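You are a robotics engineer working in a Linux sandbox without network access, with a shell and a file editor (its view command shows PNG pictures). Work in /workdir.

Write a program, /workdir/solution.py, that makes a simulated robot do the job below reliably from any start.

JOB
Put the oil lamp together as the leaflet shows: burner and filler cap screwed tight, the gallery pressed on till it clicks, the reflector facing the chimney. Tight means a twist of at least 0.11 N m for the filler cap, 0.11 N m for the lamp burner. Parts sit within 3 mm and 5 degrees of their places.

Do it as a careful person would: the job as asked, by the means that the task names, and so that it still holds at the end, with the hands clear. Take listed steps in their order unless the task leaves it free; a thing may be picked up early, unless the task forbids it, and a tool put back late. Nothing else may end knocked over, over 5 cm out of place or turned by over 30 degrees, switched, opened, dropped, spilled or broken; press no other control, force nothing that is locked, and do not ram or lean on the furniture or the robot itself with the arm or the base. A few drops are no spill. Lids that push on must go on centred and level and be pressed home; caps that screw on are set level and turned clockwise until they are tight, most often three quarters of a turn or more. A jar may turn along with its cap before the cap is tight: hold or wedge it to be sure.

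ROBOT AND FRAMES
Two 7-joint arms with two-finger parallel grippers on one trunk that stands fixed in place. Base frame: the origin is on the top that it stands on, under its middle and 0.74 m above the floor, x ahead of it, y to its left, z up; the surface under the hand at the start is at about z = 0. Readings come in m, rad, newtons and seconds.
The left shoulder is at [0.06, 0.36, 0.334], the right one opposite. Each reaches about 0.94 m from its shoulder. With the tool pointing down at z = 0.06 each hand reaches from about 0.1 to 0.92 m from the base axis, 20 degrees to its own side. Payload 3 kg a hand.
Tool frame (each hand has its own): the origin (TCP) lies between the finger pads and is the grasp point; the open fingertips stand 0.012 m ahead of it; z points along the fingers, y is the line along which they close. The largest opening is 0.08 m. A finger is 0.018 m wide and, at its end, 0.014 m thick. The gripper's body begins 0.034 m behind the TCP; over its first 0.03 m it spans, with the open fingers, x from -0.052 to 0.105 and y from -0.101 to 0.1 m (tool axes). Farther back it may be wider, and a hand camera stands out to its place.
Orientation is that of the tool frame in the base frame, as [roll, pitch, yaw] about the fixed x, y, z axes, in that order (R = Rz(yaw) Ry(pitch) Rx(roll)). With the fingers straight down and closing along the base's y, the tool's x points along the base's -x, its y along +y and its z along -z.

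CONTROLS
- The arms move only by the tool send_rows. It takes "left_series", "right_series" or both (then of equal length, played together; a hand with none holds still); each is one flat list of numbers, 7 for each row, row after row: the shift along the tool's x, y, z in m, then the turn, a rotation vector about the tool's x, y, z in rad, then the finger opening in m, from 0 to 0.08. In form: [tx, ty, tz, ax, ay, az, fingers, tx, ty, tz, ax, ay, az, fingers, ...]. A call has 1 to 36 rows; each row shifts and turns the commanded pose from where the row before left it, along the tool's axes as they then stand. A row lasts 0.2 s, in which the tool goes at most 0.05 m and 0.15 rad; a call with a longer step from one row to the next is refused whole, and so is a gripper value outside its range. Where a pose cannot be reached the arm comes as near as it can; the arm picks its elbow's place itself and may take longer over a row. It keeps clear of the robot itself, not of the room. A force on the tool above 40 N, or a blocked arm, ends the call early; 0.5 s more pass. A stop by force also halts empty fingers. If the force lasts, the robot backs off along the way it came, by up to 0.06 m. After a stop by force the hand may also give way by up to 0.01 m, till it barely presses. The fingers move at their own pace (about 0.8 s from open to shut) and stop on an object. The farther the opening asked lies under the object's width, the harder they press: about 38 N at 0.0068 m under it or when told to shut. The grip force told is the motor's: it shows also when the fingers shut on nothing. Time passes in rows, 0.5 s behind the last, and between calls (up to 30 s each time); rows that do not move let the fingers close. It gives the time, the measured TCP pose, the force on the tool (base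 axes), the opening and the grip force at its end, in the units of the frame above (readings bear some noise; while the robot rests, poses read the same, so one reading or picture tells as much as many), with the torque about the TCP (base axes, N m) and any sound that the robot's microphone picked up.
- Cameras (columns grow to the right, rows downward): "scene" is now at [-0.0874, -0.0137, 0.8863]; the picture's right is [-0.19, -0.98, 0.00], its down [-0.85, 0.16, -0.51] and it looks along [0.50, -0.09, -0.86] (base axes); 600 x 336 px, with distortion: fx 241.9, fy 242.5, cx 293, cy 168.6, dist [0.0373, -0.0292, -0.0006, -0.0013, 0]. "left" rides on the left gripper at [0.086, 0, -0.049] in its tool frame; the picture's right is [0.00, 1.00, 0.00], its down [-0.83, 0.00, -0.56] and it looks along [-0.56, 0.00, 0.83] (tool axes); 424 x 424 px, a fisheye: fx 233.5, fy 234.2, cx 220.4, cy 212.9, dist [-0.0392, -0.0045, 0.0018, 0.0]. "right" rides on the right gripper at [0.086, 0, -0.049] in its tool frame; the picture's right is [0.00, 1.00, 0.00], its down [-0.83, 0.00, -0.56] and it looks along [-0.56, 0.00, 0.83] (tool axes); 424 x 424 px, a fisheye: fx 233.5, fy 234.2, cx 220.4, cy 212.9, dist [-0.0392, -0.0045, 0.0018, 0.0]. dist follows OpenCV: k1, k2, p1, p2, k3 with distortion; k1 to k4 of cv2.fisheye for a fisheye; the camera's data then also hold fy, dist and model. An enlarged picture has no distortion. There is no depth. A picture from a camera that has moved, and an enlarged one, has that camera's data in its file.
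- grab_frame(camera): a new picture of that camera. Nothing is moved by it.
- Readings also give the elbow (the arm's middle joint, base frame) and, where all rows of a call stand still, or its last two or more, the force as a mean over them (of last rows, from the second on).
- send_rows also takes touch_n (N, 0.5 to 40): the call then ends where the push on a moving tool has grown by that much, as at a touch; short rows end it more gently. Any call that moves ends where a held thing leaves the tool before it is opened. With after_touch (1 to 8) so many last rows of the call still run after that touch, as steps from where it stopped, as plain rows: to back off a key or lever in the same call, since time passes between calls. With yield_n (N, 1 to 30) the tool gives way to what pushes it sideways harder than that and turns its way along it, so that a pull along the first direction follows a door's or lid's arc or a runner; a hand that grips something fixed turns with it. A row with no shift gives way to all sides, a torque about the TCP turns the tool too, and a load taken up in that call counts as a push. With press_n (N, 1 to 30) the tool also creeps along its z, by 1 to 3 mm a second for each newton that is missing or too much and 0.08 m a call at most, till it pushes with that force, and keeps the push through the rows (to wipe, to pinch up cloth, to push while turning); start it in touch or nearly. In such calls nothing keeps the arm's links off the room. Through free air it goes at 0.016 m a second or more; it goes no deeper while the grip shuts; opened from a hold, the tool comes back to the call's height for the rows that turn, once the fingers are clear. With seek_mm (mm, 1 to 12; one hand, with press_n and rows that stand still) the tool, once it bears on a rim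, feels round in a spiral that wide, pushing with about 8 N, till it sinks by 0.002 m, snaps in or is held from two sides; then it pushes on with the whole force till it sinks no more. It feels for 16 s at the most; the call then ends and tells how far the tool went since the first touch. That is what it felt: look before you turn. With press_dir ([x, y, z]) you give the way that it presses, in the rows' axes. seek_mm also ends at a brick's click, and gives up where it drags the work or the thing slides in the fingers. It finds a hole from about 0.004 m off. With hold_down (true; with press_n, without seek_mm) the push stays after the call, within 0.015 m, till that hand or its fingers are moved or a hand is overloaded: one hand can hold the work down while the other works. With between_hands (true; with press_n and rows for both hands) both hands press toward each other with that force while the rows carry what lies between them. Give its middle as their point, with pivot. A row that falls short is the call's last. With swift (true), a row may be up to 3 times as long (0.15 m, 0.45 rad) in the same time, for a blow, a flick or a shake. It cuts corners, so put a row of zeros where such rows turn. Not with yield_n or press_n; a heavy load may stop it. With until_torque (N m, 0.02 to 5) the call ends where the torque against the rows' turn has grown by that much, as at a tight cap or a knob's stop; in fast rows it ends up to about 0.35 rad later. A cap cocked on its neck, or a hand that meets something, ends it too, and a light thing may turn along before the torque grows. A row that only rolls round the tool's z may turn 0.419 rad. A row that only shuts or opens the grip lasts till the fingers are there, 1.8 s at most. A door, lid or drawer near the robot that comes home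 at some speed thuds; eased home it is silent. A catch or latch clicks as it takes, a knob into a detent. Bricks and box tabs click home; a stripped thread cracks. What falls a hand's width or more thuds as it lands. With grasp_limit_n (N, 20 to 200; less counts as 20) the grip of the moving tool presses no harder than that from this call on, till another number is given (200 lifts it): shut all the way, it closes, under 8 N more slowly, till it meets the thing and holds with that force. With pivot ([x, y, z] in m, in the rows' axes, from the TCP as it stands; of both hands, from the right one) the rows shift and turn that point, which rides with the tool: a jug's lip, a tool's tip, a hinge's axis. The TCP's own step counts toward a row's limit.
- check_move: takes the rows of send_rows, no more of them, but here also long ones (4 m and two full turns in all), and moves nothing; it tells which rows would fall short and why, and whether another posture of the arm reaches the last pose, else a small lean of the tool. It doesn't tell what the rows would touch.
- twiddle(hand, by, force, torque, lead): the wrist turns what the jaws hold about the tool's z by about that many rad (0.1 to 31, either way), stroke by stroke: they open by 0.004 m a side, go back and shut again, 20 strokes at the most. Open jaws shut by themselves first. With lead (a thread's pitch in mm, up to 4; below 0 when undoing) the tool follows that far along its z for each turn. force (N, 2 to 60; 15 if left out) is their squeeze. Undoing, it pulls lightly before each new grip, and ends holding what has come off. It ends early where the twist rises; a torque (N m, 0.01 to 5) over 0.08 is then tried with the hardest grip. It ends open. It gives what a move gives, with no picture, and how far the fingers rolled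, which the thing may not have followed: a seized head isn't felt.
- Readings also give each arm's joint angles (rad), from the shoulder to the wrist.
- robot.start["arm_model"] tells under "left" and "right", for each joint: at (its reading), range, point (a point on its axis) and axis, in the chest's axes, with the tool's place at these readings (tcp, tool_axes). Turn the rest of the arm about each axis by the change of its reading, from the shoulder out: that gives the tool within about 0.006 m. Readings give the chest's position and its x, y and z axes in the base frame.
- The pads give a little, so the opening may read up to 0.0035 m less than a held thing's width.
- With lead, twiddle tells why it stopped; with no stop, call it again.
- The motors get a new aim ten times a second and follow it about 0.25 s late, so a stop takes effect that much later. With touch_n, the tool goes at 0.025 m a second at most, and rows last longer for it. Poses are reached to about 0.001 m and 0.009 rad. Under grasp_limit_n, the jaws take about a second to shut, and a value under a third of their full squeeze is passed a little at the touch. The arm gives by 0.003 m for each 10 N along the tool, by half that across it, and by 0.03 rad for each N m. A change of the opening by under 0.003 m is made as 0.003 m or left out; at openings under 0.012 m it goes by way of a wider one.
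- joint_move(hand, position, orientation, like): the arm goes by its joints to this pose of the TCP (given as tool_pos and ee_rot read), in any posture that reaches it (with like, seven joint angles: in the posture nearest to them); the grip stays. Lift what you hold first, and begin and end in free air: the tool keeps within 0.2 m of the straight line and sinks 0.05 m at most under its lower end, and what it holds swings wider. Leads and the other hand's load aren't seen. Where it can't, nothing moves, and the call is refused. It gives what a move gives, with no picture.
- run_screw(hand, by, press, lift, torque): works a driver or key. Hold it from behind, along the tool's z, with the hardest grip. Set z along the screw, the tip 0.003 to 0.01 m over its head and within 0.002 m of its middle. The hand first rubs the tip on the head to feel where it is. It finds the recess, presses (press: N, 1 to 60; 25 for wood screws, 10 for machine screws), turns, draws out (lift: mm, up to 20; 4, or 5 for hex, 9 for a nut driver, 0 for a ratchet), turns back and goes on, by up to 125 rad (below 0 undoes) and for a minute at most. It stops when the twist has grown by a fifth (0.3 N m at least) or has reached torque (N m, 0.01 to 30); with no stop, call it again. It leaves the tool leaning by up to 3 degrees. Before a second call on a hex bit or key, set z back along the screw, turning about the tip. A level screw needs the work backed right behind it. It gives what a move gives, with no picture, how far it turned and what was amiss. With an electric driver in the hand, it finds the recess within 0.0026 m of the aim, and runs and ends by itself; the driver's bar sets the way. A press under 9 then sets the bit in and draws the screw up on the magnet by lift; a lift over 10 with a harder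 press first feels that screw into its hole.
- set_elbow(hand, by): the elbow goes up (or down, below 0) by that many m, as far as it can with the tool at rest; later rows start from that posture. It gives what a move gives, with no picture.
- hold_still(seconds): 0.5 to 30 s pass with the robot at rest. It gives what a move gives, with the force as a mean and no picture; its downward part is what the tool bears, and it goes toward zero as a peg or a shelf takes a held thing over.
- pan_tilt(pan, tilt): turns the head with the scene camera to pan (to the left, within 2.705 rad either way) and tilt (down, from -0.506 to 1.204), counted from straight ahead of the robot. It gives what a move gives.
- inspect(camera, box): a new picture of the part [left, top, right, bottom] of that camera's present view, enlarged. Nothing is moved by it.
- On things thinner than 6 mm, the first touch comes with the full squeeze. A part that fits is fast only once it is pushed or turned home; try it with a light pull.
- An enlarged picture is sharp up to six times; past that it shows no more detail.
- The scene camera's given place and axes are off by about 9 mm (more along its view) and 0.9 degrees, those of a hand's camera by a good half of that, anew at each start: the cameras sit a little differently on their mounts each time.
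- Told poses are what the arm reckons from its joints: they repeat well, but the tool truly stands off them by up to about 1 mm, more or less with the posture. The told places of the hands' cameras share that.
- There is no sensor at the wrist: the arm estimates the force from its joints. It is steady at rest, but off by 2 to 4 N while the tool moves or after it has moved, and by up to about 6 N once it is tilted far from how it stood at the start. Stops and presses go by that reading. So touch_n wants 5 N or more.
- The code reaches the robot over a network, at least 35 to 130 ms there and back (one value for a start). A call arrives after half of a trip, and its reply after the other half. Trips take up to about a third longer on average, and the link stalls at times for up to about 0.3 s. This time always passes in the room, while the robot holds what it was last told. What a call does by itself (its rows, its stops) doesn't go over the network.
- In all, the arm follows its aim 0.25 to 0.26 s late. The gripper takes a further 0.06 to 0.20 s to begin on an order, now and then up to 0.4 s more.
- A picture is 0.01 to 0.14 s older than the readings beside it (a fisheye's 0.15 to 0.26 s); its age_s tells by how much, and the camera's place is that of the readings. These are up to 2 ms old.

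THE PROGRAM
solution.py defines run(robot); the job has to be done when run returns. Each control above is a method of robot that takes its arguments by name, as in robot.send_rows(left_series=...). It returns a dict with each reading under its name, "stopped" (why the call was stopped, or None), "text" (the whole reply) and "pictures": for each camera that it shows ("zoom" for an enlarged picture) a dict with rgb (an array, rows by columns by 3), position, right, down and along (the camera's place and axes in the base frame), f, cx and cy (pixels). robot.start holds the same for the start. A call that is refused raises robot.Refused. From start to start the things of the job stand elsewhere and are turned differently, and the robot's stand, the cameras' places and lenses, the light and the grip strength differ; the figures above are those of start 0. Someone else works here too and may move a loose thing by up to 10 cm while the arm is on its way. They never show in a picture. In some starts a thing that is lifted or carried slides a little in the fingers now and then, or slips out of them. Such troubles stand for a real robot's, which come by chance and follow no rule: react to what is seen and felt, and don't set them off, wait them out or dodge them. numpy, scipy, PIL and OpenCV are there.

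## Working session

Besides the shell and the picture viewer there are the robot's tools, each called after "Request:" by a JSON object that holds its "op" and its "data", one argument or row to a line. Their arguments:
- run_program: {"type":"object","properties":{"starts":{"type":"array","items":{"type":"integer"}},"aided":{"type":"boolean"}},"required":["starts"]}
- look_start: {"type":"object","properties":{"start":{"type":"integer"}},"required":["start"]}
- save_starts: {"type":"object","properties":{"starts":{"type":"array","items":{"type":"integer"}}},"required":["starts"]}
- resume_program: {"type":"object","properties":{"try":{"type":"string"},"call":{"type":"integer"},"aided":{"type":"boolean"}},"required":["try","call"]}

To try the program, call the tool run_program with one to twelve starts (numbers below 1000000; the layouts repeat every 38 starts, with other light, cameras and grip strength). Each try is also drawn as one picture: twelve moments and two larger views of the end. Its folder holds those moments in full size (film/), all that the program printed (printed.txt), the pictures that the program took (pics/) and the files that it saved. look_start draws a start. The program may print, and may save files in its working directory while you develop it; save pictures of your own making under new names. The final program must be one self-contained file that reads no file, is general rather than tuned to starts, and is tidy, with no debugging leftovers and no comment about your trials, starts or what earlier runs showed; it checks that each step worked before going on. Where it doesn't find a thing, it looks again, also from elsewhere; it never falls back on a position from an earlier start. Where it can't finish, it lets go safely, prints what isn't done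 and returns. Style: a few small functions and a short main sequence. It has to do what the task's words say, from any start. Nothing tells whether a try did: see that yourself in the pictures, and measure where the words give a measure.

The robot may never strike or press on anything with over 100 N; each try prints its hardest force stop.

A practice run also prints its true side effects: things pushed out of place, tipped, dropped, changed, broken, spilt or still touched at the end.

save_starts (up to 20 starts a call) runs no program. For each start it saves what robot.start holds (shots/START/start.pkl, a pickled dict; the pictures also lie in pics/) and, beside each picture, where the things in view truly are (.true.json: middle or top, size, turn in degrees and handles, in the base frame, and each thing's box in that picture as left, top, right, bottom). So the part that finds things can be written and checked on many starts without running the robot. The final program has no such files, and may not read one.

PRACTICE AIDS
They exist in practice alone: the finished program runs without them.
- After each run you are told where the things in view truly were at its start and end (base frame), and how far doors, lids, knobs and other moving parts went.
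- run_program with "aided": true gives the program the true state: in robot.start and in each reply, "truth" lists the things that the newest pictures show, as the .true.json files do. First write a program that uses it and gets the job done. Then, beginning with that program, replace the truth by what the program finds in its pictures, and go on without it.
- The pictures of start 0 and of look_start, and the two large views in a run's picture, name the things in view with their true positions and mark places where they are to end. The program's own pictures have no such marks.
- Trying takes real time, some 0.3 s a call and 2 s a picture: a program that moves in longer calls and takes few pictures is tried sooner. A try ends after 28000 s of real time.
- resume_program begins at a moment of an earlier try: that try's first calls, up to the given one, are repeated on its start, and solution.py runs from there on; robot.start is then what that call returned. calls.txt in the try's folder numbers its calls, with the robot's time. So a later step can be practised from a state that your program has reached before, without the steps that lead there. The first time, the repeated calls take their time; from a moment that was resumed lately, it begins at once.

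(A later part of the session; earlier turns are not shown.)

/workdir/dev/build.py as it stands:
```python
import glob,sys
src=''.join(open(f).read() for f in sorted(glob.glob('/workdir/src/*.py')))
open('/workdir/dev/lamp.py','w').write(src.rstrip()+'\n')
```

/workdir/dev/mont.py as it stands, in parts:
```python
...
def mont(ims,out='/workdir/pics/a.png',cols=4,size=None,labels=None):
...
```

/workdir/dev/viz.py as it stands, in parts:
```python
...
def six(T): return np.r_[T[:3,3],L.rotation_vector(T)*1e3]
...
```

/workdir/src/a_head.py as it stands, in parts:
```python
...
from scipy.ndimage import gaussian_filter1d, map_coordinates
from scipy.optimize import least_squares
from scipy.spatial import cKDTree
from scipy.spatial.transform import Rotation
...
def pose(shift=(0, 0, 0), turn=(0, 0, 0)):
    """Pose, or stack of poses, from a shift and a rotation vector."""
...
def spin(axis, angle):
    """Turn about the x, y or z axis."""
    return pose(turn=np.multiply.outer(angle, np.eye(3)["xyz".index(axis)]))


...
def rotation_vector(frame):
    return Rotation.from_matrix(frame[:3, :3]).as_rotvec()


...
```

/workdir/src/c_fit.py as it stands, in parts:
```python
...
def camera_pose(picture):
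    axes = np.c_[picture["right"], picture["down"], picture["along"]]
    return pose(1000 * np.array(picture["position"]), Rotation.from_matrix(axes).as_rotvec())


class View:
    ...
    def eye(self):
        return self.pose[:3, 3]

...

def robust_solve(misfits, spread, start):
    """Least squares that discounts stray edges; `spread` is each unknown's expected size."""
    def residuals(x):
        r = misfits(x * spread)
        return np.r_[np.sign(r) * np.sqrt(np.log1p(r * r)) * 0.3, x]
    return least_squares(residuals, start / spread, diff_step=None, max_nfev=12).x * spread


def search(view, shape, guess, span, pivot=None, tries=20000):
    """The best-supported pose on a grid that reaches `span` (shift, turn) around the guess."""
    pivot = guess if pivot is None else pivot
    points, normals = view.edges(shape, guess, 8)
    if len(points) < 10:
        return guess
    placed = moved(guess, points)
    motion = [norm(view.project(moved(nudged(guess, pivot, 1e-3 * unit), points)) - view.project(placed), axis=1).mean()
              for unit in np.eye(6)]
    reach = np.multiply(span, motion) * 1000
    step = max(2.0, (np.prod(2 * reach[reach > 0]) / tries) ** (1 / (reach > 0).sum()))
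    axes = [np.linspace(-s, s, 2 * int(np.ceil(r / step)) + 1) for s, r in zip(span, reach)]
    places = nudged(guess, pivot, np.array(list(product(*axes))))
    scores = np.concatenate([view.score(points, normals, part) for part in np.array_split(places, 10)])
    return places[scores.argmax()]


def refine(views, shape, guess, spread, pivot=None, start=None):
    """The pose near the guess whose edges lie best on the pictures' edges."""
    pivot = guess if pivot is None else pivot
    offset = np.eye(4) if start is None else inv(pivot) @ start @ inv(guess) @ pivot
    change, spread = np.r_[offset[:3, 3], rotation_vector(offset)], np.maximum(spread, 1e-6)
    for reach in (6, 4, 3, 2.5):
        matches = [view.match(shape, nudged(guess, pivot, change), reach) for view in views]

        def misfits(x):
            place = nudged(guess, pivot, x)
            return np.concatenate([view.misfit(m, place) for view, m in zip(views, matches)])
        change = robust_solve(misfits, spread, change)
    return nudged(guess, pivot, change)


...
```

```bash
cd /workdir && cat dev/base.py dev/viz.py dev/t1.py dev/truth.py dev/mont.py dev/e4.py && grep -A12 -e '--- 0 ' alltruth.txt && cat shots/0/pics/*scene.true.json | head -80; ls shots/0 shots/0/pics
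```

```text
import numpy as np, cv2, pickle
from scipy.spatial.transform import Rotation as Rot
np.set_printoptions(precision=4, suppress=True, linewidth=160)
def rz(a): return Rot.from_rotvec([0,0,a]).as_matrix()
def down(yaw=0., tilt=0.):
    return rz(yaw) @ np.diag([-1.,1,-1]) @ Rot.from_rotvec([0,tilt,0]).as_matrix()
class Dev:
    verbose=False
    def __init__(s, robot):
        s.r=robot; s.state=dict(robot.start); s.log=[]; s.open={h:min(.08,s.state[h+'_width']) for h in('left','right')}
    def call(s,name,**k):
        r=getattr(s.r,name)(**k); s.state.update({a:b for a,b in r.items()}); return r
    def pose(s,h):
        return np.array(s.state[h+'_tool_pos']), Rot.from_euler('xyz',s.state[h+'_ee_rot']).as_matrix()
    def rows(s,h,p1,R1,w=None,step=.045,turn=.14,start=None):
        p0,R0=start or s.pose(h); w=s.open[h] if w is None else w
        rv=Rot.from_matrix(R0.T@R1).as_rotvec()
        n=int(max(1,np.ceil(np.linalg.norm(p1-p0)/step),np.ceil(np.linalg.norm(rv)/turn)))
        out=[]
        for i in range(n):
            R=R0@Rot.from_rotvec(rv*i/n).as_matrix()
            out.append([*(R.T@(p1-p0)/n),*(rv/n),w])
        return out
    def send(s,h,rows,**k):
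        s.open[h]=rows[-1][-1]
        for i in range(0,len(rows),36):
            r=s.call('send_rows',**{h+'_series':[float(x) for row in rows[i:i+36] for x in row]},**k)
            if r['stopped']: print('STOPPED',r['stopped']); break
        return r
    def go(s,h,p,R,w=None,step=.045,**k):
        p=np.array(p,float)
        r=s.send(h,s.rows(h,p,R,w,step),**k)
        q,Q=s.pose(h)
        if s.verbose: print('go',h,p,'err mm',(q-p)*1e3,'rot mrad',Rot.from_matrix(Q@R.T).as_rotvec()*1e3,'F',s.state[h+'_wrist_force'],'t',s.state['clock'],list(r.get('pictures',{})))
        return r
    def zoom(s,cam,pt,rad,ref,tag=''):
        P=ref; d=np.array(pt)-P['position']; c=np.array([d@P['right'],d@P['down'],d@P['along']])
        r=np.hypot(c[0],c[1]); th=np.arctan2(r,c[2]); k=P['dist']
        if P['model']=='fisheye': m=th*(1+k[0]*th**2+k[1]*th**4+k[2]*th**6)/r
        else: m=1/c[2]
        u,v=P['cx']+P['f']*c[0]*m,P['cy']+P['fy']*c[1]*m; e=P['f']*rad/np.linalg.norm(d)
        H,W=P['rgb'].shape[:2]
        box=[int(max(0,u-e)),int(max(0,v-e)),int(min(W,u+e)),int(min(H,v+e))]
        z=s.r.inspect(camera=cam,box=box)['pictures']['zoom']
        z=dict(z,tag=tag,cam=cam,box=box,state={k:v for k,v in s.state.items() if k not in('pictures','arm_model')})
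        s.log.append(z); return z
    def save(s): pickle.dump(s.log,open('log.pkl','wb'))
import numpy as np,cv2,pickle
import lamp as L
from mont import mont
np.set_printoptions(precision=2,suppress=True,linewidth=170)
def overlay(view,items,scale=1.5,cols=((0,255,255),(255,0,255),(255,255,0),(255,255,255))):
    im=cv2.resize(view.rgb,None,fx=scale,fy=scale,interpolation=cv2.INTER_CUBIC)
    for k,(shape,T) in enumerate(items):
        P,_=view.edges(shape,T,5)
        for u in view.project(L.moved(T,P)): cv2.circle(im,tuple(np.round(((u+.5)*scale-.5)*16).astype(int).tolist()),10,cols[k%4],-1,cv2.LINE_AA,4)
    return im
def six(T): return np.r_[T[:3,3],L.rotation_vector(T)*1e3]
def calT(d): return L.pose(d[:3],d[3:]*1e-3)
from viz import *
from truth import truth
import time
Z=pickle.load(open('/workdir/runs/007_start30/log.pkl','rb')); cal=pickle.load(open('cal30.pkl','rb')); T=truth(30)
V=lambda i:L.View(Z[i],calT(cal[Z[i]['cam']]))
ims=[]
for n,sh,idx in (('chimney gallery',L.GALLERY,(8,10)),('glass chimney',L.CHIMNEY,(11,12)),('lamp reflector',L.REFLECTOR,(15,17,19)),('filler sieve',L.SIEVE,(33,)),('flame spreader',L.SPREADER,(36,)),('round wick',L.WICK,(39,40)),('lamp burner',L.BURNER,(42,44)),('filler cap',L.CAP,(45,47)),('oil lamp font',L.FONT,(2,))):
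    g=L.pose([*np.array(T[n]['centre'][:2])*1e3,T[n]['foot_top_z'][0]*1e3],[0,0,np.radians(T[n]['yaw'])])
    if sh is L.FONT: g=g@L.pose([10.6,-7.3,0])
    tl=.02 if sh in(L.WICK,L.REFLECTOR) else 0
    for i in idx:
        t=time.time(); v=V(i); s=L.search(v,sh,g,(8,8,0,0,0,0)); r=L.refine([v],sh,g,(8,8,.01,tl,tl,.02*(sh in(L.FONT,L.REFLECTOR))),start=s); r2=L.refine([v],sh,r,(8,8,5,tl,tl,.02*(sh in(L.FONT,L.REFLECTOR))))
        print(n,i,six(L.inv(g)@s)[:2],six(L.inv(g)@r),six(L.inv(g)@r2)[:3],round(L.agreement(v,sh,r),2),round(time.time()-t,1))
        ims.append(overlay(v,[(sh,r)],1.1))
mont(ims,cols=4)
import json,numpy as np
def truth(s):
    T={}
    for c in ['scene','left','right']:
        for t in json.load(open(f'/workdir/shots/{s}/pics/000_{c}.true.json'))['things']: T[t['name']]=t
    return T
PARTS=['filler sieve','filler cap','round wick','lamp burner','flame spreader','chimney gallery','glass chimney','lamp reflector']
import cv2,numpy as np,pickle,sys
def mont(ims,out='/workdir/pics/a.png',cols=4,size=None,labels=None):
    H=size or max(i.shape[0] for i in ims); L=[]
    for j,i in enumerate(ims):
        i=np.ascontiguousarray(i)
        i=cv2.resize(i,(int(round(i.shape[1]*H/i.shape[0])),H),interpolation=cv2.INTER_CUBIC if H>i.shape[0] else cv2.INTER_AREA)
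        if labels: cv2.putText(i,str(labels[j]),(4,16),0,.5,(255,255,0),1,cv2.LINE_AA)
        L.append(i)
    W=max(i.shape[1] for i in L); L=[np.pad(i,((0,0),(0,W-i.shape[1]),(0,0))) for i in L]
    while len(L)%cols: L.append(L[0]*0)
    cv2.imwrite(out,np.vstack([np.hstack(L[i:i+cols]) for i in range(0,len(L),cols)])[...,::-1])
if __name__=='__main__':
    L=pickle.load(open(sys.argv[1]+'/log.pkl','rb'))
    idx=eval(sys.argv[2]) if len(sys.argv)>2 else range(len(L))
    mont([L[i]['rgb'] for i in idx],cols=int(sys.argv[3]) if len(sys.argv)>3 else 4,size=int(sys.argv[4]) if len(sys.argv)>4 else None,labels=[f"{i} {L[i].get('tag')}" for i in idx])
import sys; sys.path.insert(0,'/workdir/dev')
from base import *
def run(robot):
    d=Dev(robot); S={'left':1,'right':-1}
    def shot(h,items,full=False):
        d.call('hold_still',seconds=.7)
        g=robot.grab_frame(camera=h)['pictures'][h]
        if full: d.log.append(dict(g,tag='full',cam=h))
        for tag,pt,rad in items: d.zoom(h,pt,rad,g,tag)
    def jm(h,p,R,like=None):
        k={} if like is None else {'like':like}
        r=d.call('joint_move',hand=h,position=list(map(float,p)),orientation=Rot.from_matrix(R).as_euler('xyz').tolist(),**k)
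        print('jm',h,r[h+'_tool_pos'],r[h+'_joint angles'],r['stopped'])
    for h in S: jm(h,[.5,.18*S[h],.42],down(0),[.39,0,0,1.7,0,1.4,.39])
    r=d.call('pan_tilt',pan=0,tilt=1.15)
    shot('scene',[],True)
    d.go('left',[.42,.45,.35],down(0))
    F=np.array([.2227,.0704,0]); B=F+[.087,0,.052]
    h='right'
    for p,yaw in (([.28,.07,.16],3.1),([.31,.07,.16],1.57),([.31,.07,.16],2.4),([.36,.07,.16],0)):
        d.go(h,p,down(yaw)); shot(h,[('bracket',B,.028)])
    d.go(h,[.25,-.08,.25],down(1.57)); d.go(h,[.25,-.08,.075],down(1.57)); shot(h,[('fontside',F+[0,0,.05],.11)])
    d.go(h,[.25,-.08,.25],down(1.57)); d.go(h,[.12,-.1,.25],down(2.5));  d.go(h,[.15,-.08,.2],down(2.7)); shot(h,[('post',[0,0,.08],.16)],True)
    d.go(h,[.3,-.1,.3],down(1.2)); d.go(h,[.339,-.258,.3],down(1.745),w=.04)
    Rf=np.array([.339,-.258,.139])
    shot(h,[('refl',Rf-[0,0,.04],.11)])
    d.go(h,[.337,-.258,.178],down(1.745),touch_n=8); shot(h,[('refl',Rf-[0,0,.04],.11)])
    r=d.send(h,[[0]*6+[0]],grasp_limit_n=20); print(r[h+'_width'],r[h+'_grasp_force'])
    d.go(h,[.337,-.258,.25],down(1.745),step=.01);  shot(h,[('own',[.339,-.258,.17],.11),('tip',[.342,-.257,.07],.035)])
    H=np.array([.36,-.12,.4]); d.go(h,H,down(1.571))
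    Ro=down(-1.571,0)@Rot.from_rotvec([0,-.973,0]).as_matrix(); c=H+[0,.28,-.08]
    d.go('left',c-Ro@[.086,0,-.049],Ro)
    shot('left',[('edge',H-[0,0,.08],.11),('tip',H-[0,0,.16],.03),('top',H-[0,0,.02],.04)])
    d.go(h,H,down(0)); shot('left',[('edge',H-[0,0,.08],.11),('tip',H-[0,0,.16],.03)])
    Ro=down(-2.5,0)@Rot.from_rotvec([0,-.973,0]).as_matrix()
    d.go(h,[.45,-.4,.4],down(0));  d.go('left',[.35,.1,.35],Ro); shot('left',[('post',[0,0,.3],.35)],True)
    Ro=down(-1.571,0)@Rot.from_rotvec([0,-.973,0]).as_matrix()
    d.go('left',[.3,.1,.33],Ro); shot('left',[('base',[0.06,-.36,.2],.3)])
    d.save()
--- 0 [0.4848, 0.0007, 0.3684] [0.5118, -0.4713, 0.3197] [-0.187, 1.035] [-0.0874 -0.0137  0.8863]
    chimney gallery [0.435, -0.236, 0.013] [0.058, 0.058, 0.026] 94.0 0 [0.0, 0.026] {}
    filler cap [0.41, -0.093, 0.013] [0.032, 0.032, 0.026] -134.0 0 [0.0, 0.026] {}
    filler sieve [0.33, 0.34, 0.011] [0.022, 0.022, 0.022] -90.0 0 [0.0, 0.022] {}
    flame spreader [0.298, 0.013, 0.014] [0.018, 0.018, 0.028] -99.0 0 [0.0, 0.028] {}
    glass chimney [0.333, -0.447, 0.075] [0.07, 0.067, 0.15] 83.0 0 [0.0, 0.15] {}
    lamp burner [0.35, 0.045, 0.022] [0.046, 0.046, 0.044] -83.0 0 [0.0, 0.044] {}
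    lamp leaflet [0.673, -0.159, 0.133] [0.42, 0.193, 0.265] -92.0 0 [0.0, 0.265] {}
    lamp parts rack [0.461, 0.078, 0.008] [0.19, 0.06, 0.016] -91.0 0 [0.0, 0.016] {}
    lamp reflector [0.311, -0.307, 0.097] [0.1, 0.009, 0.185] -85.0 1 [0.004, 0.189] {}
    oil lamp font [0.204, -0.143, 0.056] [0.179, 0.174, 0.112] -4.0 0 [0.0, 0.112] {}
    round wick [0.462, 0.148, 0.045] [0.019, 0.019, 0.082] -91.0 0 [0.004, 0.086] {}
    slotted block [0.314, -0.306, 0.018] [0.09, 0.07, 0.036] -85.0 0 [0.0, 0.036] {}
{"time_s": 0.0, "things": [{"name": "oil lamp font", "centre": [0.204, -0.143, 0.056], "size": [0.179, 0.174, 0.112], "yaw": -4.0, "tilt": 0, "foot_top_z": [0.0, 0.112], "box": [285, 192, 333, 239]}, {"name": "filler sieve", "centre": [0.33, 0.34, 0.011], "size": [0.022, 0.022, 0.022], "yaw": -90.0, "tilt": 0, "foot_top_z": [0.0, 0.022], "box": [171, 206, 179, 213]}, {"name": "round wick", "centre": [0.462, 0.148, 0.045], "size": [0.019, 0.019, 0.082], "yaw": -91.0, "tilt": 0, "foot_top_z": [0.004, 0.086], "box": [219, 160, 228, 174]}, {"name": "flame spreader", "centre": [0.298, 0.013, 0.014], "size": [0.018, 0.018, 0.028], "yaw": -99.0, "tilt": 0, "foot_top_z": [0.0, 0.028]}, {"name": "glass chimney", "centre": [0.333, -0.447, 0.075], "size": [0.07, 0.067, 0.15], "yaw": 83.0, "tilt": 0, "foot_top_z": [0.0, 0.15], "box": [367, 153, 392, 183]}, {"name": "lamp reflector", "centre": [0.311, -0.307, 0.097], "size": [0.1, 0.009, 0.185], "yaw": -85.0, "tilt": 1, "foot_top_z": [0.004, 0.189], "box": [336, 163, 363, 185]}, {"name": "filler cap", "centre": [0.41, -0.093, 0.013], "size": [0.032, 0.032, 0.026], "yaw": -134.0, "tilt": 0, "foot_top_z": [0.0, 0.026], "box": [282, 169, 289, 178]}, {"name": "lamp burner", "centre": [0.35, 0.045, 0.022], "size": [0.046, 0.046, 0.044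], "yaw": -83.0, "tilt": 0, "foot_top_z": [0.0, 0.044], "box": [248, 186, 260, 199]}, {"name": "chimney gallery", "centre": [0.435, -0.236, 0.013], "size": [0.058, 0.058, 0.026], "yaw": 94.0, "tilt": 0, "foot_top_z": [0.0, 0.026], "box": [311, 156, 326, 170]}, {"name": "lamp parts rack", "centre": [0.461, 0.078, 0.008], "size": [0.19, 0.06, 0.016], "yaw": -91.0, "tilt": 0, "foot_top_z": [0.0, 0.016], "box": [220, 160, 267, 181]}, {"name": "lamp leaflet", "centre": [0.673, -0.159, 0.133], "size": [0.42, 0.193, 0.265], "yaw": -92.0, "tilt": 0, "foot_top_z": [0.0, 0.265], "box": [237, 64, 341, 146]}, {"name": "slotted block", "centre": [0.314, -0.306, 0.018], "size": [0.09, 0.07, 0.036], "yaw": -85.0, "tilt": 0, "foot_top_z": [0.0, 0.036], "box": [329, 176, 358, 198]}]}shots/0:
pics
start.pkl

shots/0/pics:
000_left.json
000_left.png
000_left.true.json
000_right.json
000_right.png
000_right.true.json
000_scene.json
000_scene.png
000_scene.true.json
```

View /workdir/start0/pics/000_scene.png

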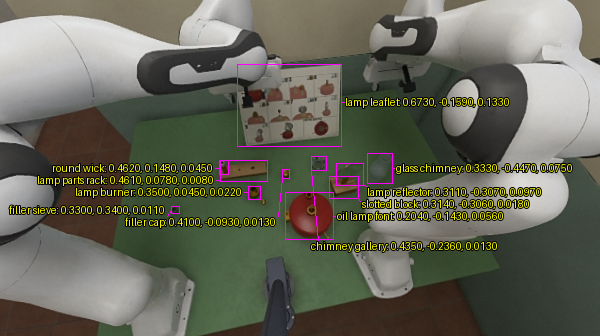

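```bash
cd /workdir && cat > src/d_arm.py <<'EOF'
# ---------------------------------------------------------------- the arms' geometry

SHOULDER = np.array([60.0, -360.0, 334.0])
LIMITS = np.array([(-2.86, 2.86), (-1.72, 1.72), (-2.86, 2.86), (0.11, 3.03), (-2.86, 2.86), (-0.57, 3.12),
                   (-3.64, 2.07)])
DOWN = spin("y", np.pi)
CAMERA = pose((86, 0, -48.7)) @ spin("y", -0.5974) @ spin("z", np.pi / 2)


def mirrored(frame, side):
    """The left arm (side 1) is the right one (side -1) in a mirror."""
    mirror = np.diag([1, -side, 1, 1])
    return mirror @ frame @ mirror


def link_frames(joints, side):
    """Frames of the upper arm, the forearm, the wrist and the tool."""
    q = np.moveaxis(joints, -1, 0)
    upper = pose(SHOULDER) @ spin("z", q[0]) @ spin("y", q[1]) @ spin("z", q[2])
    fore = upper @ pose((82.5, 0, 316)) @ spin("y", q[3])
    wrist = fore @ pose((-82.5, 0, 384)) @ spin("z", q[4]) @ spin("y", q[5])
    tool = wrist @ pose((-88, 0, 207)) @ spin("z", q[6])
    return mirrored(np.stack([upper, fore, wrist, tool]), side)


def postures(tool, side):
    """Joint angles that put the tool at this pose, for a range of angles of the last joint."""
    q7, branch = (a.ravel() for a in np.meshgrid(np.arange(*LIMITS[6], 0.04), (-1, 1)))
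    wrist = mirrored(tool, side) @ spin("z", -q7) @ pose((88, 0, -207))
    reach = wrist[:, :3, 3] - SHOULDER
    upper, fore = np.hypot(82.5, 316), np.hypot(82.5, 384)
    with np.errstate(invalid="ignore"):
        bend = np.arccos(((reach ** 2).sum(1) - upper ** 2 - fore ** 2) / (2 * upper * fore))
        q4 = bend + np.arctan2(82.5, 316) + np.arctan2(82.5, 384)
        a, b = 82.5 * np.cos(q4) - 316 * np.sin(q4) - 82.5, 82.5 * np.sin(q4) + 316 * np.cos(q4) + 384
        x, y, z = np.einsum("nji,nj->in", wrist[:, :3, :3], reach)
        q5 = np.arctan2(-y / a, branch * np.sqrt(1 - (y / a) ** 2))
    q6 = (np.arctan2(a * np.cos(q5), b) - np.arctan2(x, z) + 1) % (2 * np.pi) - 1
    q4, q5, q6, q7, wrist = (v[np.isfinite(q6)] for v in (q4, q5, q6, q7, wrist))
    ball = wrist @ spin("y", -q6) @ spin("z", -q5) @ spin("y", -q4)
    found = np.vstack([np.c_[np.arctan2(s * ball[:, 1, 2], s * ball[:, 0, 2]), s * np.arccos(ball[:, 2, 2].clip(-1, 1)),
                             np.arctan2(s * ball[:, 2, 1], -s * ball[:, 2, 0]), q4, q5, q6, q7] for s in (-1, 1)])
    return found[((found > LIMITS[:, 0]) & (found < LIMITS[:, 1])).all(1)]


EOF
python3 - <<'EOF'
import re
s=open('/workdir/src/c_fit.py').read()
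a=s.index('def robust_solve'); b=s.index('def search')
s=s[:a]+'''def robust_solve(misfits, spread, change):
    """Least squares that discounts stray edges; `spread` is each unknown's expected size."""
    steps = np.diag(spread)[spread > 0]
    for _ in range(3):
        misfit = misfits(change)
        slopes = np.array([misfits(change + 1e-3 * step) - misfit for step in steps]) * 1e3
        weighted = slopes * 0.1 / (1 + misfit ** 2)
        pull = weighted @ misfit + change[spread > 0] / spread[spread > 0]
        change = change - np.linalg.solve(weighted @ slopes.T + np.eye(len(steps)), pull) @ steps
    return change


'''+s[b:]
s=s.replace("change, spread = np.r_[offset[:3, 3], rotation_vector(offset)], np.maximum(spread, 1e-6)","change, spread = np.r_[offset[:3, 3], rotation_vector(offset)], np.array(spread, float)")
open('/workdir/src/c_fit.py','w').write(s)
s=open('/workdir/src/a_head.py').read().replace("from scipy.optimize import least_squares\n","")
open('/workdir/src/a_head.py','w').write(s)
EOF
python3 dev/build.py; cd dev; cat > t2.py <<'EOF'
from viz import *
from scipy.spatial.transform import Rotation as R
import time
def tool(st,h): return L.pose(np.array(st[h+'_tool_pos'])*1e3,R.from_euler('xyz',st[h+'_ee_rot']).as_rotvec())
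E=[]
for s in range(38):
    st=pickle.load(open(f'/workdir/shots/{s}/start.pkl','rb'))
    for h,side in(('left',1),('right',-1)):
        q=np.array(st[h+'_joint angles']); T=tool(st,h); F=L.link_frames(q,side)[3]
        t=time.time(); P=L.postures(F,side); t=time.time()-t
        E.append(np.r_[six(L.inv(F)@T),abs(L.link_frames(P,side)[3]-F).max(),abs(P-q)[:,[1,3,4,5,6]].max(1).min(),len(P),t*1e3,six(L.inv(T@L.CAMERA)@L.camera_pose(st['pictures'][h]))])
E=np.array(E); print(E.mean(0)); print(E.std(0)); print(abs(E).max(0))
Z=pickle.load(open('/workdir/runs/007_start30/log.pkl','rb'))
last=None
for z in Z:
    h=z['cam']
    if h=='scene' or 'state' not in z: continue
    T=tool(z['state'],h); F=L.link_frames(np.array(z['state'][h+'_joint angles']),1 if h=='left' else -1)[3]
    d=L.camera_pose(z)[:3,3]-(T@L.CAMERA)[:3,3]
    if last is None or abs(T-last).max()>1: print(h,T[:3,3],d,L.camera_pose(z)[:3,3]-(F@L.CAMERA)[:3,3])
    last=T
print({k:(v if k!='rgb' else 0) for k,v in Z[3].items() if k!='state'})
EOF
python3 t2.py; awk '/^    /{n=$1" "$2; match($0,/\] \[[^]]*\]/); print n, substr($0,RSTART+2,RLENGTH-2)}' ../alltruth.txt | sort | uniq -c | sort -k2 | head -40
```

```text
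[ 0.02 -0.04 -0.02 -0.03  0.07 -0.18  0.    0.01 81.05  0.57  0.14 -0.1  -0.08 -0.06 -0.13  0.13]
[ 0.26  0.45  0.34  0.93  1.06  1.34  0.    0.01 12.97  0.1   0.64  0.66  0.6   0.93  1.09  0.93]
[ 0.72  1.15  0.95  2.17  2.92  2.91  0.    0.03 98.    0.89  1.37  1.41  1.42  2.17  2.81  2.32]
right [228.   68.8 200.4] [ 0.45 -0.61  0.19] [ 0.4  -0.93 -0.02]
right [229.3  70.3 199.9] [-0.72 -0.35  0.7 ] [-1.13 -0.23  0.54]
right [229.4  69.7 150.3] [-0.44 -0.88  0.09] [-1.04 -1.3  -0.06]
right [229.7  69.5 170.3] [-1.24 -0.55  0.4 ] [-1.28 -0.88  0.01]
right [ 243.7 -177.7  119.2] [-0.7  -0.17  0.43] [-0.74 -0.56  0.36]
right [ 242.4 -177.3  116. ] [-0.3  -0.57  0.43] [-0.43 -0.93  0.14]
right [ 180.2 -100.6   60.3] [-0.89 -0.48  0.74] [-0.79 -0.09  0.79]
right [ 434.6 -409.4  258.9] [-0.6  -0.16  0.57] [-0.52 -0.19  0.76]
right [ 327.  -409.5  209.6] [-0.3  -0.06  0.53] [-0.3  -0.48  0.82]
right [ 334.7 -258.2  282.1] [-0.8  -0.33  0.37] [-0.73 -0.24  0.56]
right [ 255.1 -258.1  259. ] [-0.5  -0.23  0.77] [-0.63 -0.49  0.58]
right [ 360.5 -378.7  263.7] [-0.76 -0.29  0.37] [-0.44 -0.33  0.49]
right [ 461.9 -331.4  240.5] [-1.18 -0.97  0.83] [-1.52 -1.44  0.6 ]
left [228.1  71.1 200.1] [-0.6  -0.49 -0.23] [-0.4  -0.74  0.13]
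left [228.1  69.3 200.1] [-0.83 -0.13 -0.1 ] [-0.77 -0.71 -0.05]
left [229.4  70.  149.7] [-0.52  0.48  0.37] [-0.18  0.28  0.09]
left [229.4  70.4 170. ] [-1.1  -0.27 -0.46] [-1.16 -0.09 -0.9 ]
left [229.4  70.1 199.5] [-0.54 -0.31 -0.36] [-0.72 -0.11 -0.74]
left [229.5  70.3 159.6] [-1.53 -0.15 -0.29] [-1.45  0.1  -0.42]
left [288.  325.5 237.2] [-1.   -0.33 -0.57] [-0.96 -0.37 -0.24]
left [298.2 320.  232.4] [-1.3  -0.61 -0.87] [-1.28 -0.82 -0.63]
left [316.  260.7 124.3] [-0.95 -0.17 -0.86] [-0.52  0.16 -0.54]
left [300.8 261.  122.2] [-0.9  -0.25 -0.6 ] [-0.59 -0.22 -0.47]
left [552.8 239.1 121.9] [-0.4  -0.51 -0.5 ] [-0.7  -0.91 -0.58]
left [489.  213.8  82.5] [-0.76  0.2  -0.3 ] [-1.33 -0.2  -0.31]
left [458.3 155.5  78.7] [-0.91  0.4  -0.4 ] [-0.15  0.06  0.34]
left [478.7  58.  103.2] [-0.8  -0.27 -0.17] [-0.31 -0.29  0.16]
left [436.5  73.   72. ] [-1.25 -0.09 -0.43] [-1.1  -0.12 -0.41]
left [438.8 160.3  78.5] [-1.28 -0.98 -0.3 ] [-0.91 -1.14 -0.19]
{'position': array([ 0.22, -0.02,  0.25]), 'right': array([-1.  ,  0.07,  0.  ]), 'down': array([0.06, 0.82, 0.57]), 'along': array([ 0.04,  0.57, -0.82]), 'f': 488.4, 'cx': 220.2, 'cy': 359.3, 'age_s': 0.2, 'rgb': 0, 'tag': 'collar', 'cam': 'right', 'box': [135, 75, 300, 240]}
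     38 chimney gallery [0.058, 0.058, 0.026]
     38 filler cap [0.032, 0.032, 0.026]
     36 filler sieve [0.022, 0.022, 0.022]
     36 flame spreader [0.018, 0.018, 0.028]
     38 glass chimney [0.07, 0.067, 0.15]
     38 lamp burner [0.046, 0.046, 0.044]
     38 lamp leaflet [0.42, 0.193, 0.265]
     34 lamp parts [0.19, 0.06, 0.016]
     38 lamp reflector [0.1, 0.009, 0.185]
     38 oil lamp [0.179, 0.174, 0.112]
     38 round wick [0.019, 0.019, 0.082]
     36 slotted block [0.09, 0.07, 0.036]
```

```bash
cd /workdir/dev && cat > t3.py <<'EOF'
from viz import *
from truth import truth
Z8=pickle.load(open('/workdir/runs/008_start0/log.pkl','rb')); cal=pickle.load(open('cal0.pkl','rb'))
print(cal)
for i,z in enumerate(Z8): print(i,z['tag'],z['cam'],round(z['f']),z['state']['left_width'] if 'state' in z else '',z['state']['right_width'] if 'state' in z else '',end=' | ')
mont([Z8[i]['rgb'] for i in (9,12,16,21,24,27,30)],cols=4,size=424)
EOF
python3 t3.py; cat e3.py
```

```text
{'left': array([-4.32, -3.86, -2.56,  0.41,  4.39, 12.42]), 'right': array([  1.89,   5.69,   6.64,   6.52, -15.33,   4.01])}
import sys; sys.path.insert(0,'/workdir/dev')
from base import *
def run(robot):
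    d=Dev(robot); T={t['name']:np.array(t['centre']) for t in robot.start['truth']}
    other={'left':'right','right':'left'}; S={'left':1,'right':-1}
    def shot(h,items,full=False):
        d.call('hold_still',seconds=.7)
        g=robot.grab_frame(camera=h)['pictures'][h]
        if full: d.log.append(dict(g,tag='full'))
        for tag,pt,rad in items: d.zoom(h,pt,rad,g,tag)
    def jm(h,p,R,like=None):
        k={} if like is None else {'like':like}
        t=d.state['clock']
        r=d.call('joint_move',hand=h,position=list(map(float,p)),orientation=Rot.from_matrix(R).as_euler('xyz').tolist(),**k)
        print('jm',h,r['clock']-t,r[h+'_tool_pos'],r[h+'_joint angles'],r['stopped'])
    for h in S: jm(h,[.5,.18*S[h],.42],down(0),[.39*S[h]*S[h],0,0,1.7,0,1.4,.39])
    r=d.call('pan_tilt',pan=0,tilt=1.15); print(list(r.get('pictures',{})))
    shot('scene',[],True)
    p,R=d.pose('left')
    rows=[[*(R.T@([.26,.33,.3]-p)),0,0,0,.08],[0,0,.28,0,0,0,.08],[0,0,-.28,0,0,0,.08]]
    r=robot.check_move(left_series=[float(x) for row in rows for x in row]); print(r)
    rows=[[*(R.T@([.4,.13,.3]-p)),0,0,1,.08],[0,0,.28,0,0,0,.08],[0,0,-.28,0,0,0,.08]]
    r=robot.check_move(left_series=[float(x) for row in rows for x in row]); print(r)
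    rows=[[*(R.T@([.05,.1,.3]-p)),0,0,0,.08],[0,0,.28,0,0,0,.08],[0,0,-.28,0,0,0,.08]]
    r=robot.check_move(left_series=[float(x) for row in rows for x in row]); print(r)
    for h in S: d.go(h,[.42,.45*S[h],.35],down(0))
    # calibrate both
    F=np.array([.214,-.151,0])
    for h in S:
        d.go(h,[F[0]+.04,F[1]+.03,.33],down(0))
        for yaw,hz in ((0,.2),(-1.5*S[h],.2),(-.7*S[h],.15),(-2.6*S[h],.17)):
            d.go(h,[F[0]+.04,F[1]+.03,hz+.02],down(yaw)); shot(h,[('collar',[F[0]+.025,F[1],.09],.065)])
        d.go(h,[F[0]+.04,F[1]+.03,.33],down(-1.3*S[h])); d.go(h,[.42,.45*S[h],.35],down(0))
    for n,h,gz,w,rad,yaw in (('filler sieve','left',.019,.022,.025,0),('flame spreader','left',.022,.018,.025,-1.2),('filler cap','left',.018,.032,.028,0),('lamp burner','left',.036,.031,.04,0),('round wick','left',.075,.019,.055,0),
                      ('chimney gallery','right',.0145,.054,.04,1.9),('glass chimney','right',.138,.04,.095,0)):
        o=other[h]; P=T[n]; s=S[h]
        d.go(h,[P[0],P[1],.3],down(yaw),w=min(.08,w+.025)); d.go(h,[P[0],P[1],gz+.05],down(yaw)); d.go(h,[P[0],P[1],gz],down(yaw),step=.01,touch_n=10)
        r=d.send(h,[[0]*6+[0]],grasp_limit_n=20); print(n,r[h+'_width'],r[h+'_grasp_force'])
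        dz=P[2]-gz
        d.go(h,[P[0],P[1],.35],down(yaw)); shot(h,[('own '+n,[P[0],P[1],.35+dz],rad)],n=='filler cap')
        H=np.array([.36,.1*s,.33])
        d.go(h,H,down(-s*1.571))
        Ro=down(s*1.571,0)@Rot.from_rotvec([0,-.973,0]).as_matrix()
        c=H+[0,-s*(.19 if rad<.05 else .24),dz]
        d.go(o,c-Ro@[.086,0,-.049],Ro)
        shot(o,[('side '+n,H+[0,0,dz],rad)]+([('hand',H+[0,0,.04],.12)] if n=='filler cap' else []))
        if n=='filler cap':
            d.go(h,H+[0,.06,0],down(0)); shot(o,[('hand',H+[0,.06,.04],.13)]); d.go(h,H,down(-s*1.571))
        R2=down(-s*1.571)@Rot.from_rotvec([0,-.8,0]).as_matrix()
        d.go(h,H+[0,0,dz]+R2[:,2]*dz,R2); shot(o,[('below '+n,H+[0,0,dz],rad)])
        d.go(h,H,down(-s*1.571)); d.go(o,[.42,.45*S[o],.38],down(0))
        d.go(h,[P[0],P[1],.35],down(yaw)); d.go(h,[P[0],P[1],gz+.03],down(yaw)); d.go(h,[P[0],P[1],gz+.0005],down(yaw),step=.01,touch_n=8)
        d.send(h,[[0]*6+[min(.08,w+.02)]]); d.go(h,[P[0],P[1],.3],down(yaw))
        d.go(h,[.42,.45*s,.35],down(0))
        d.save()Traceback (most recent call last):
  File "/workdir/dev/t3.py", line 5, in <module>
    for i,z in enumerate(Z8): print(i,z['tag'],z['cam'],round(z['f']),z['state']['left_width'] if 'state' in z else '',z['state']['right_width'] if 'state' in z else '',end=' | ')
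                                               ~^^^^^^^
KeyError: 'cam'
```

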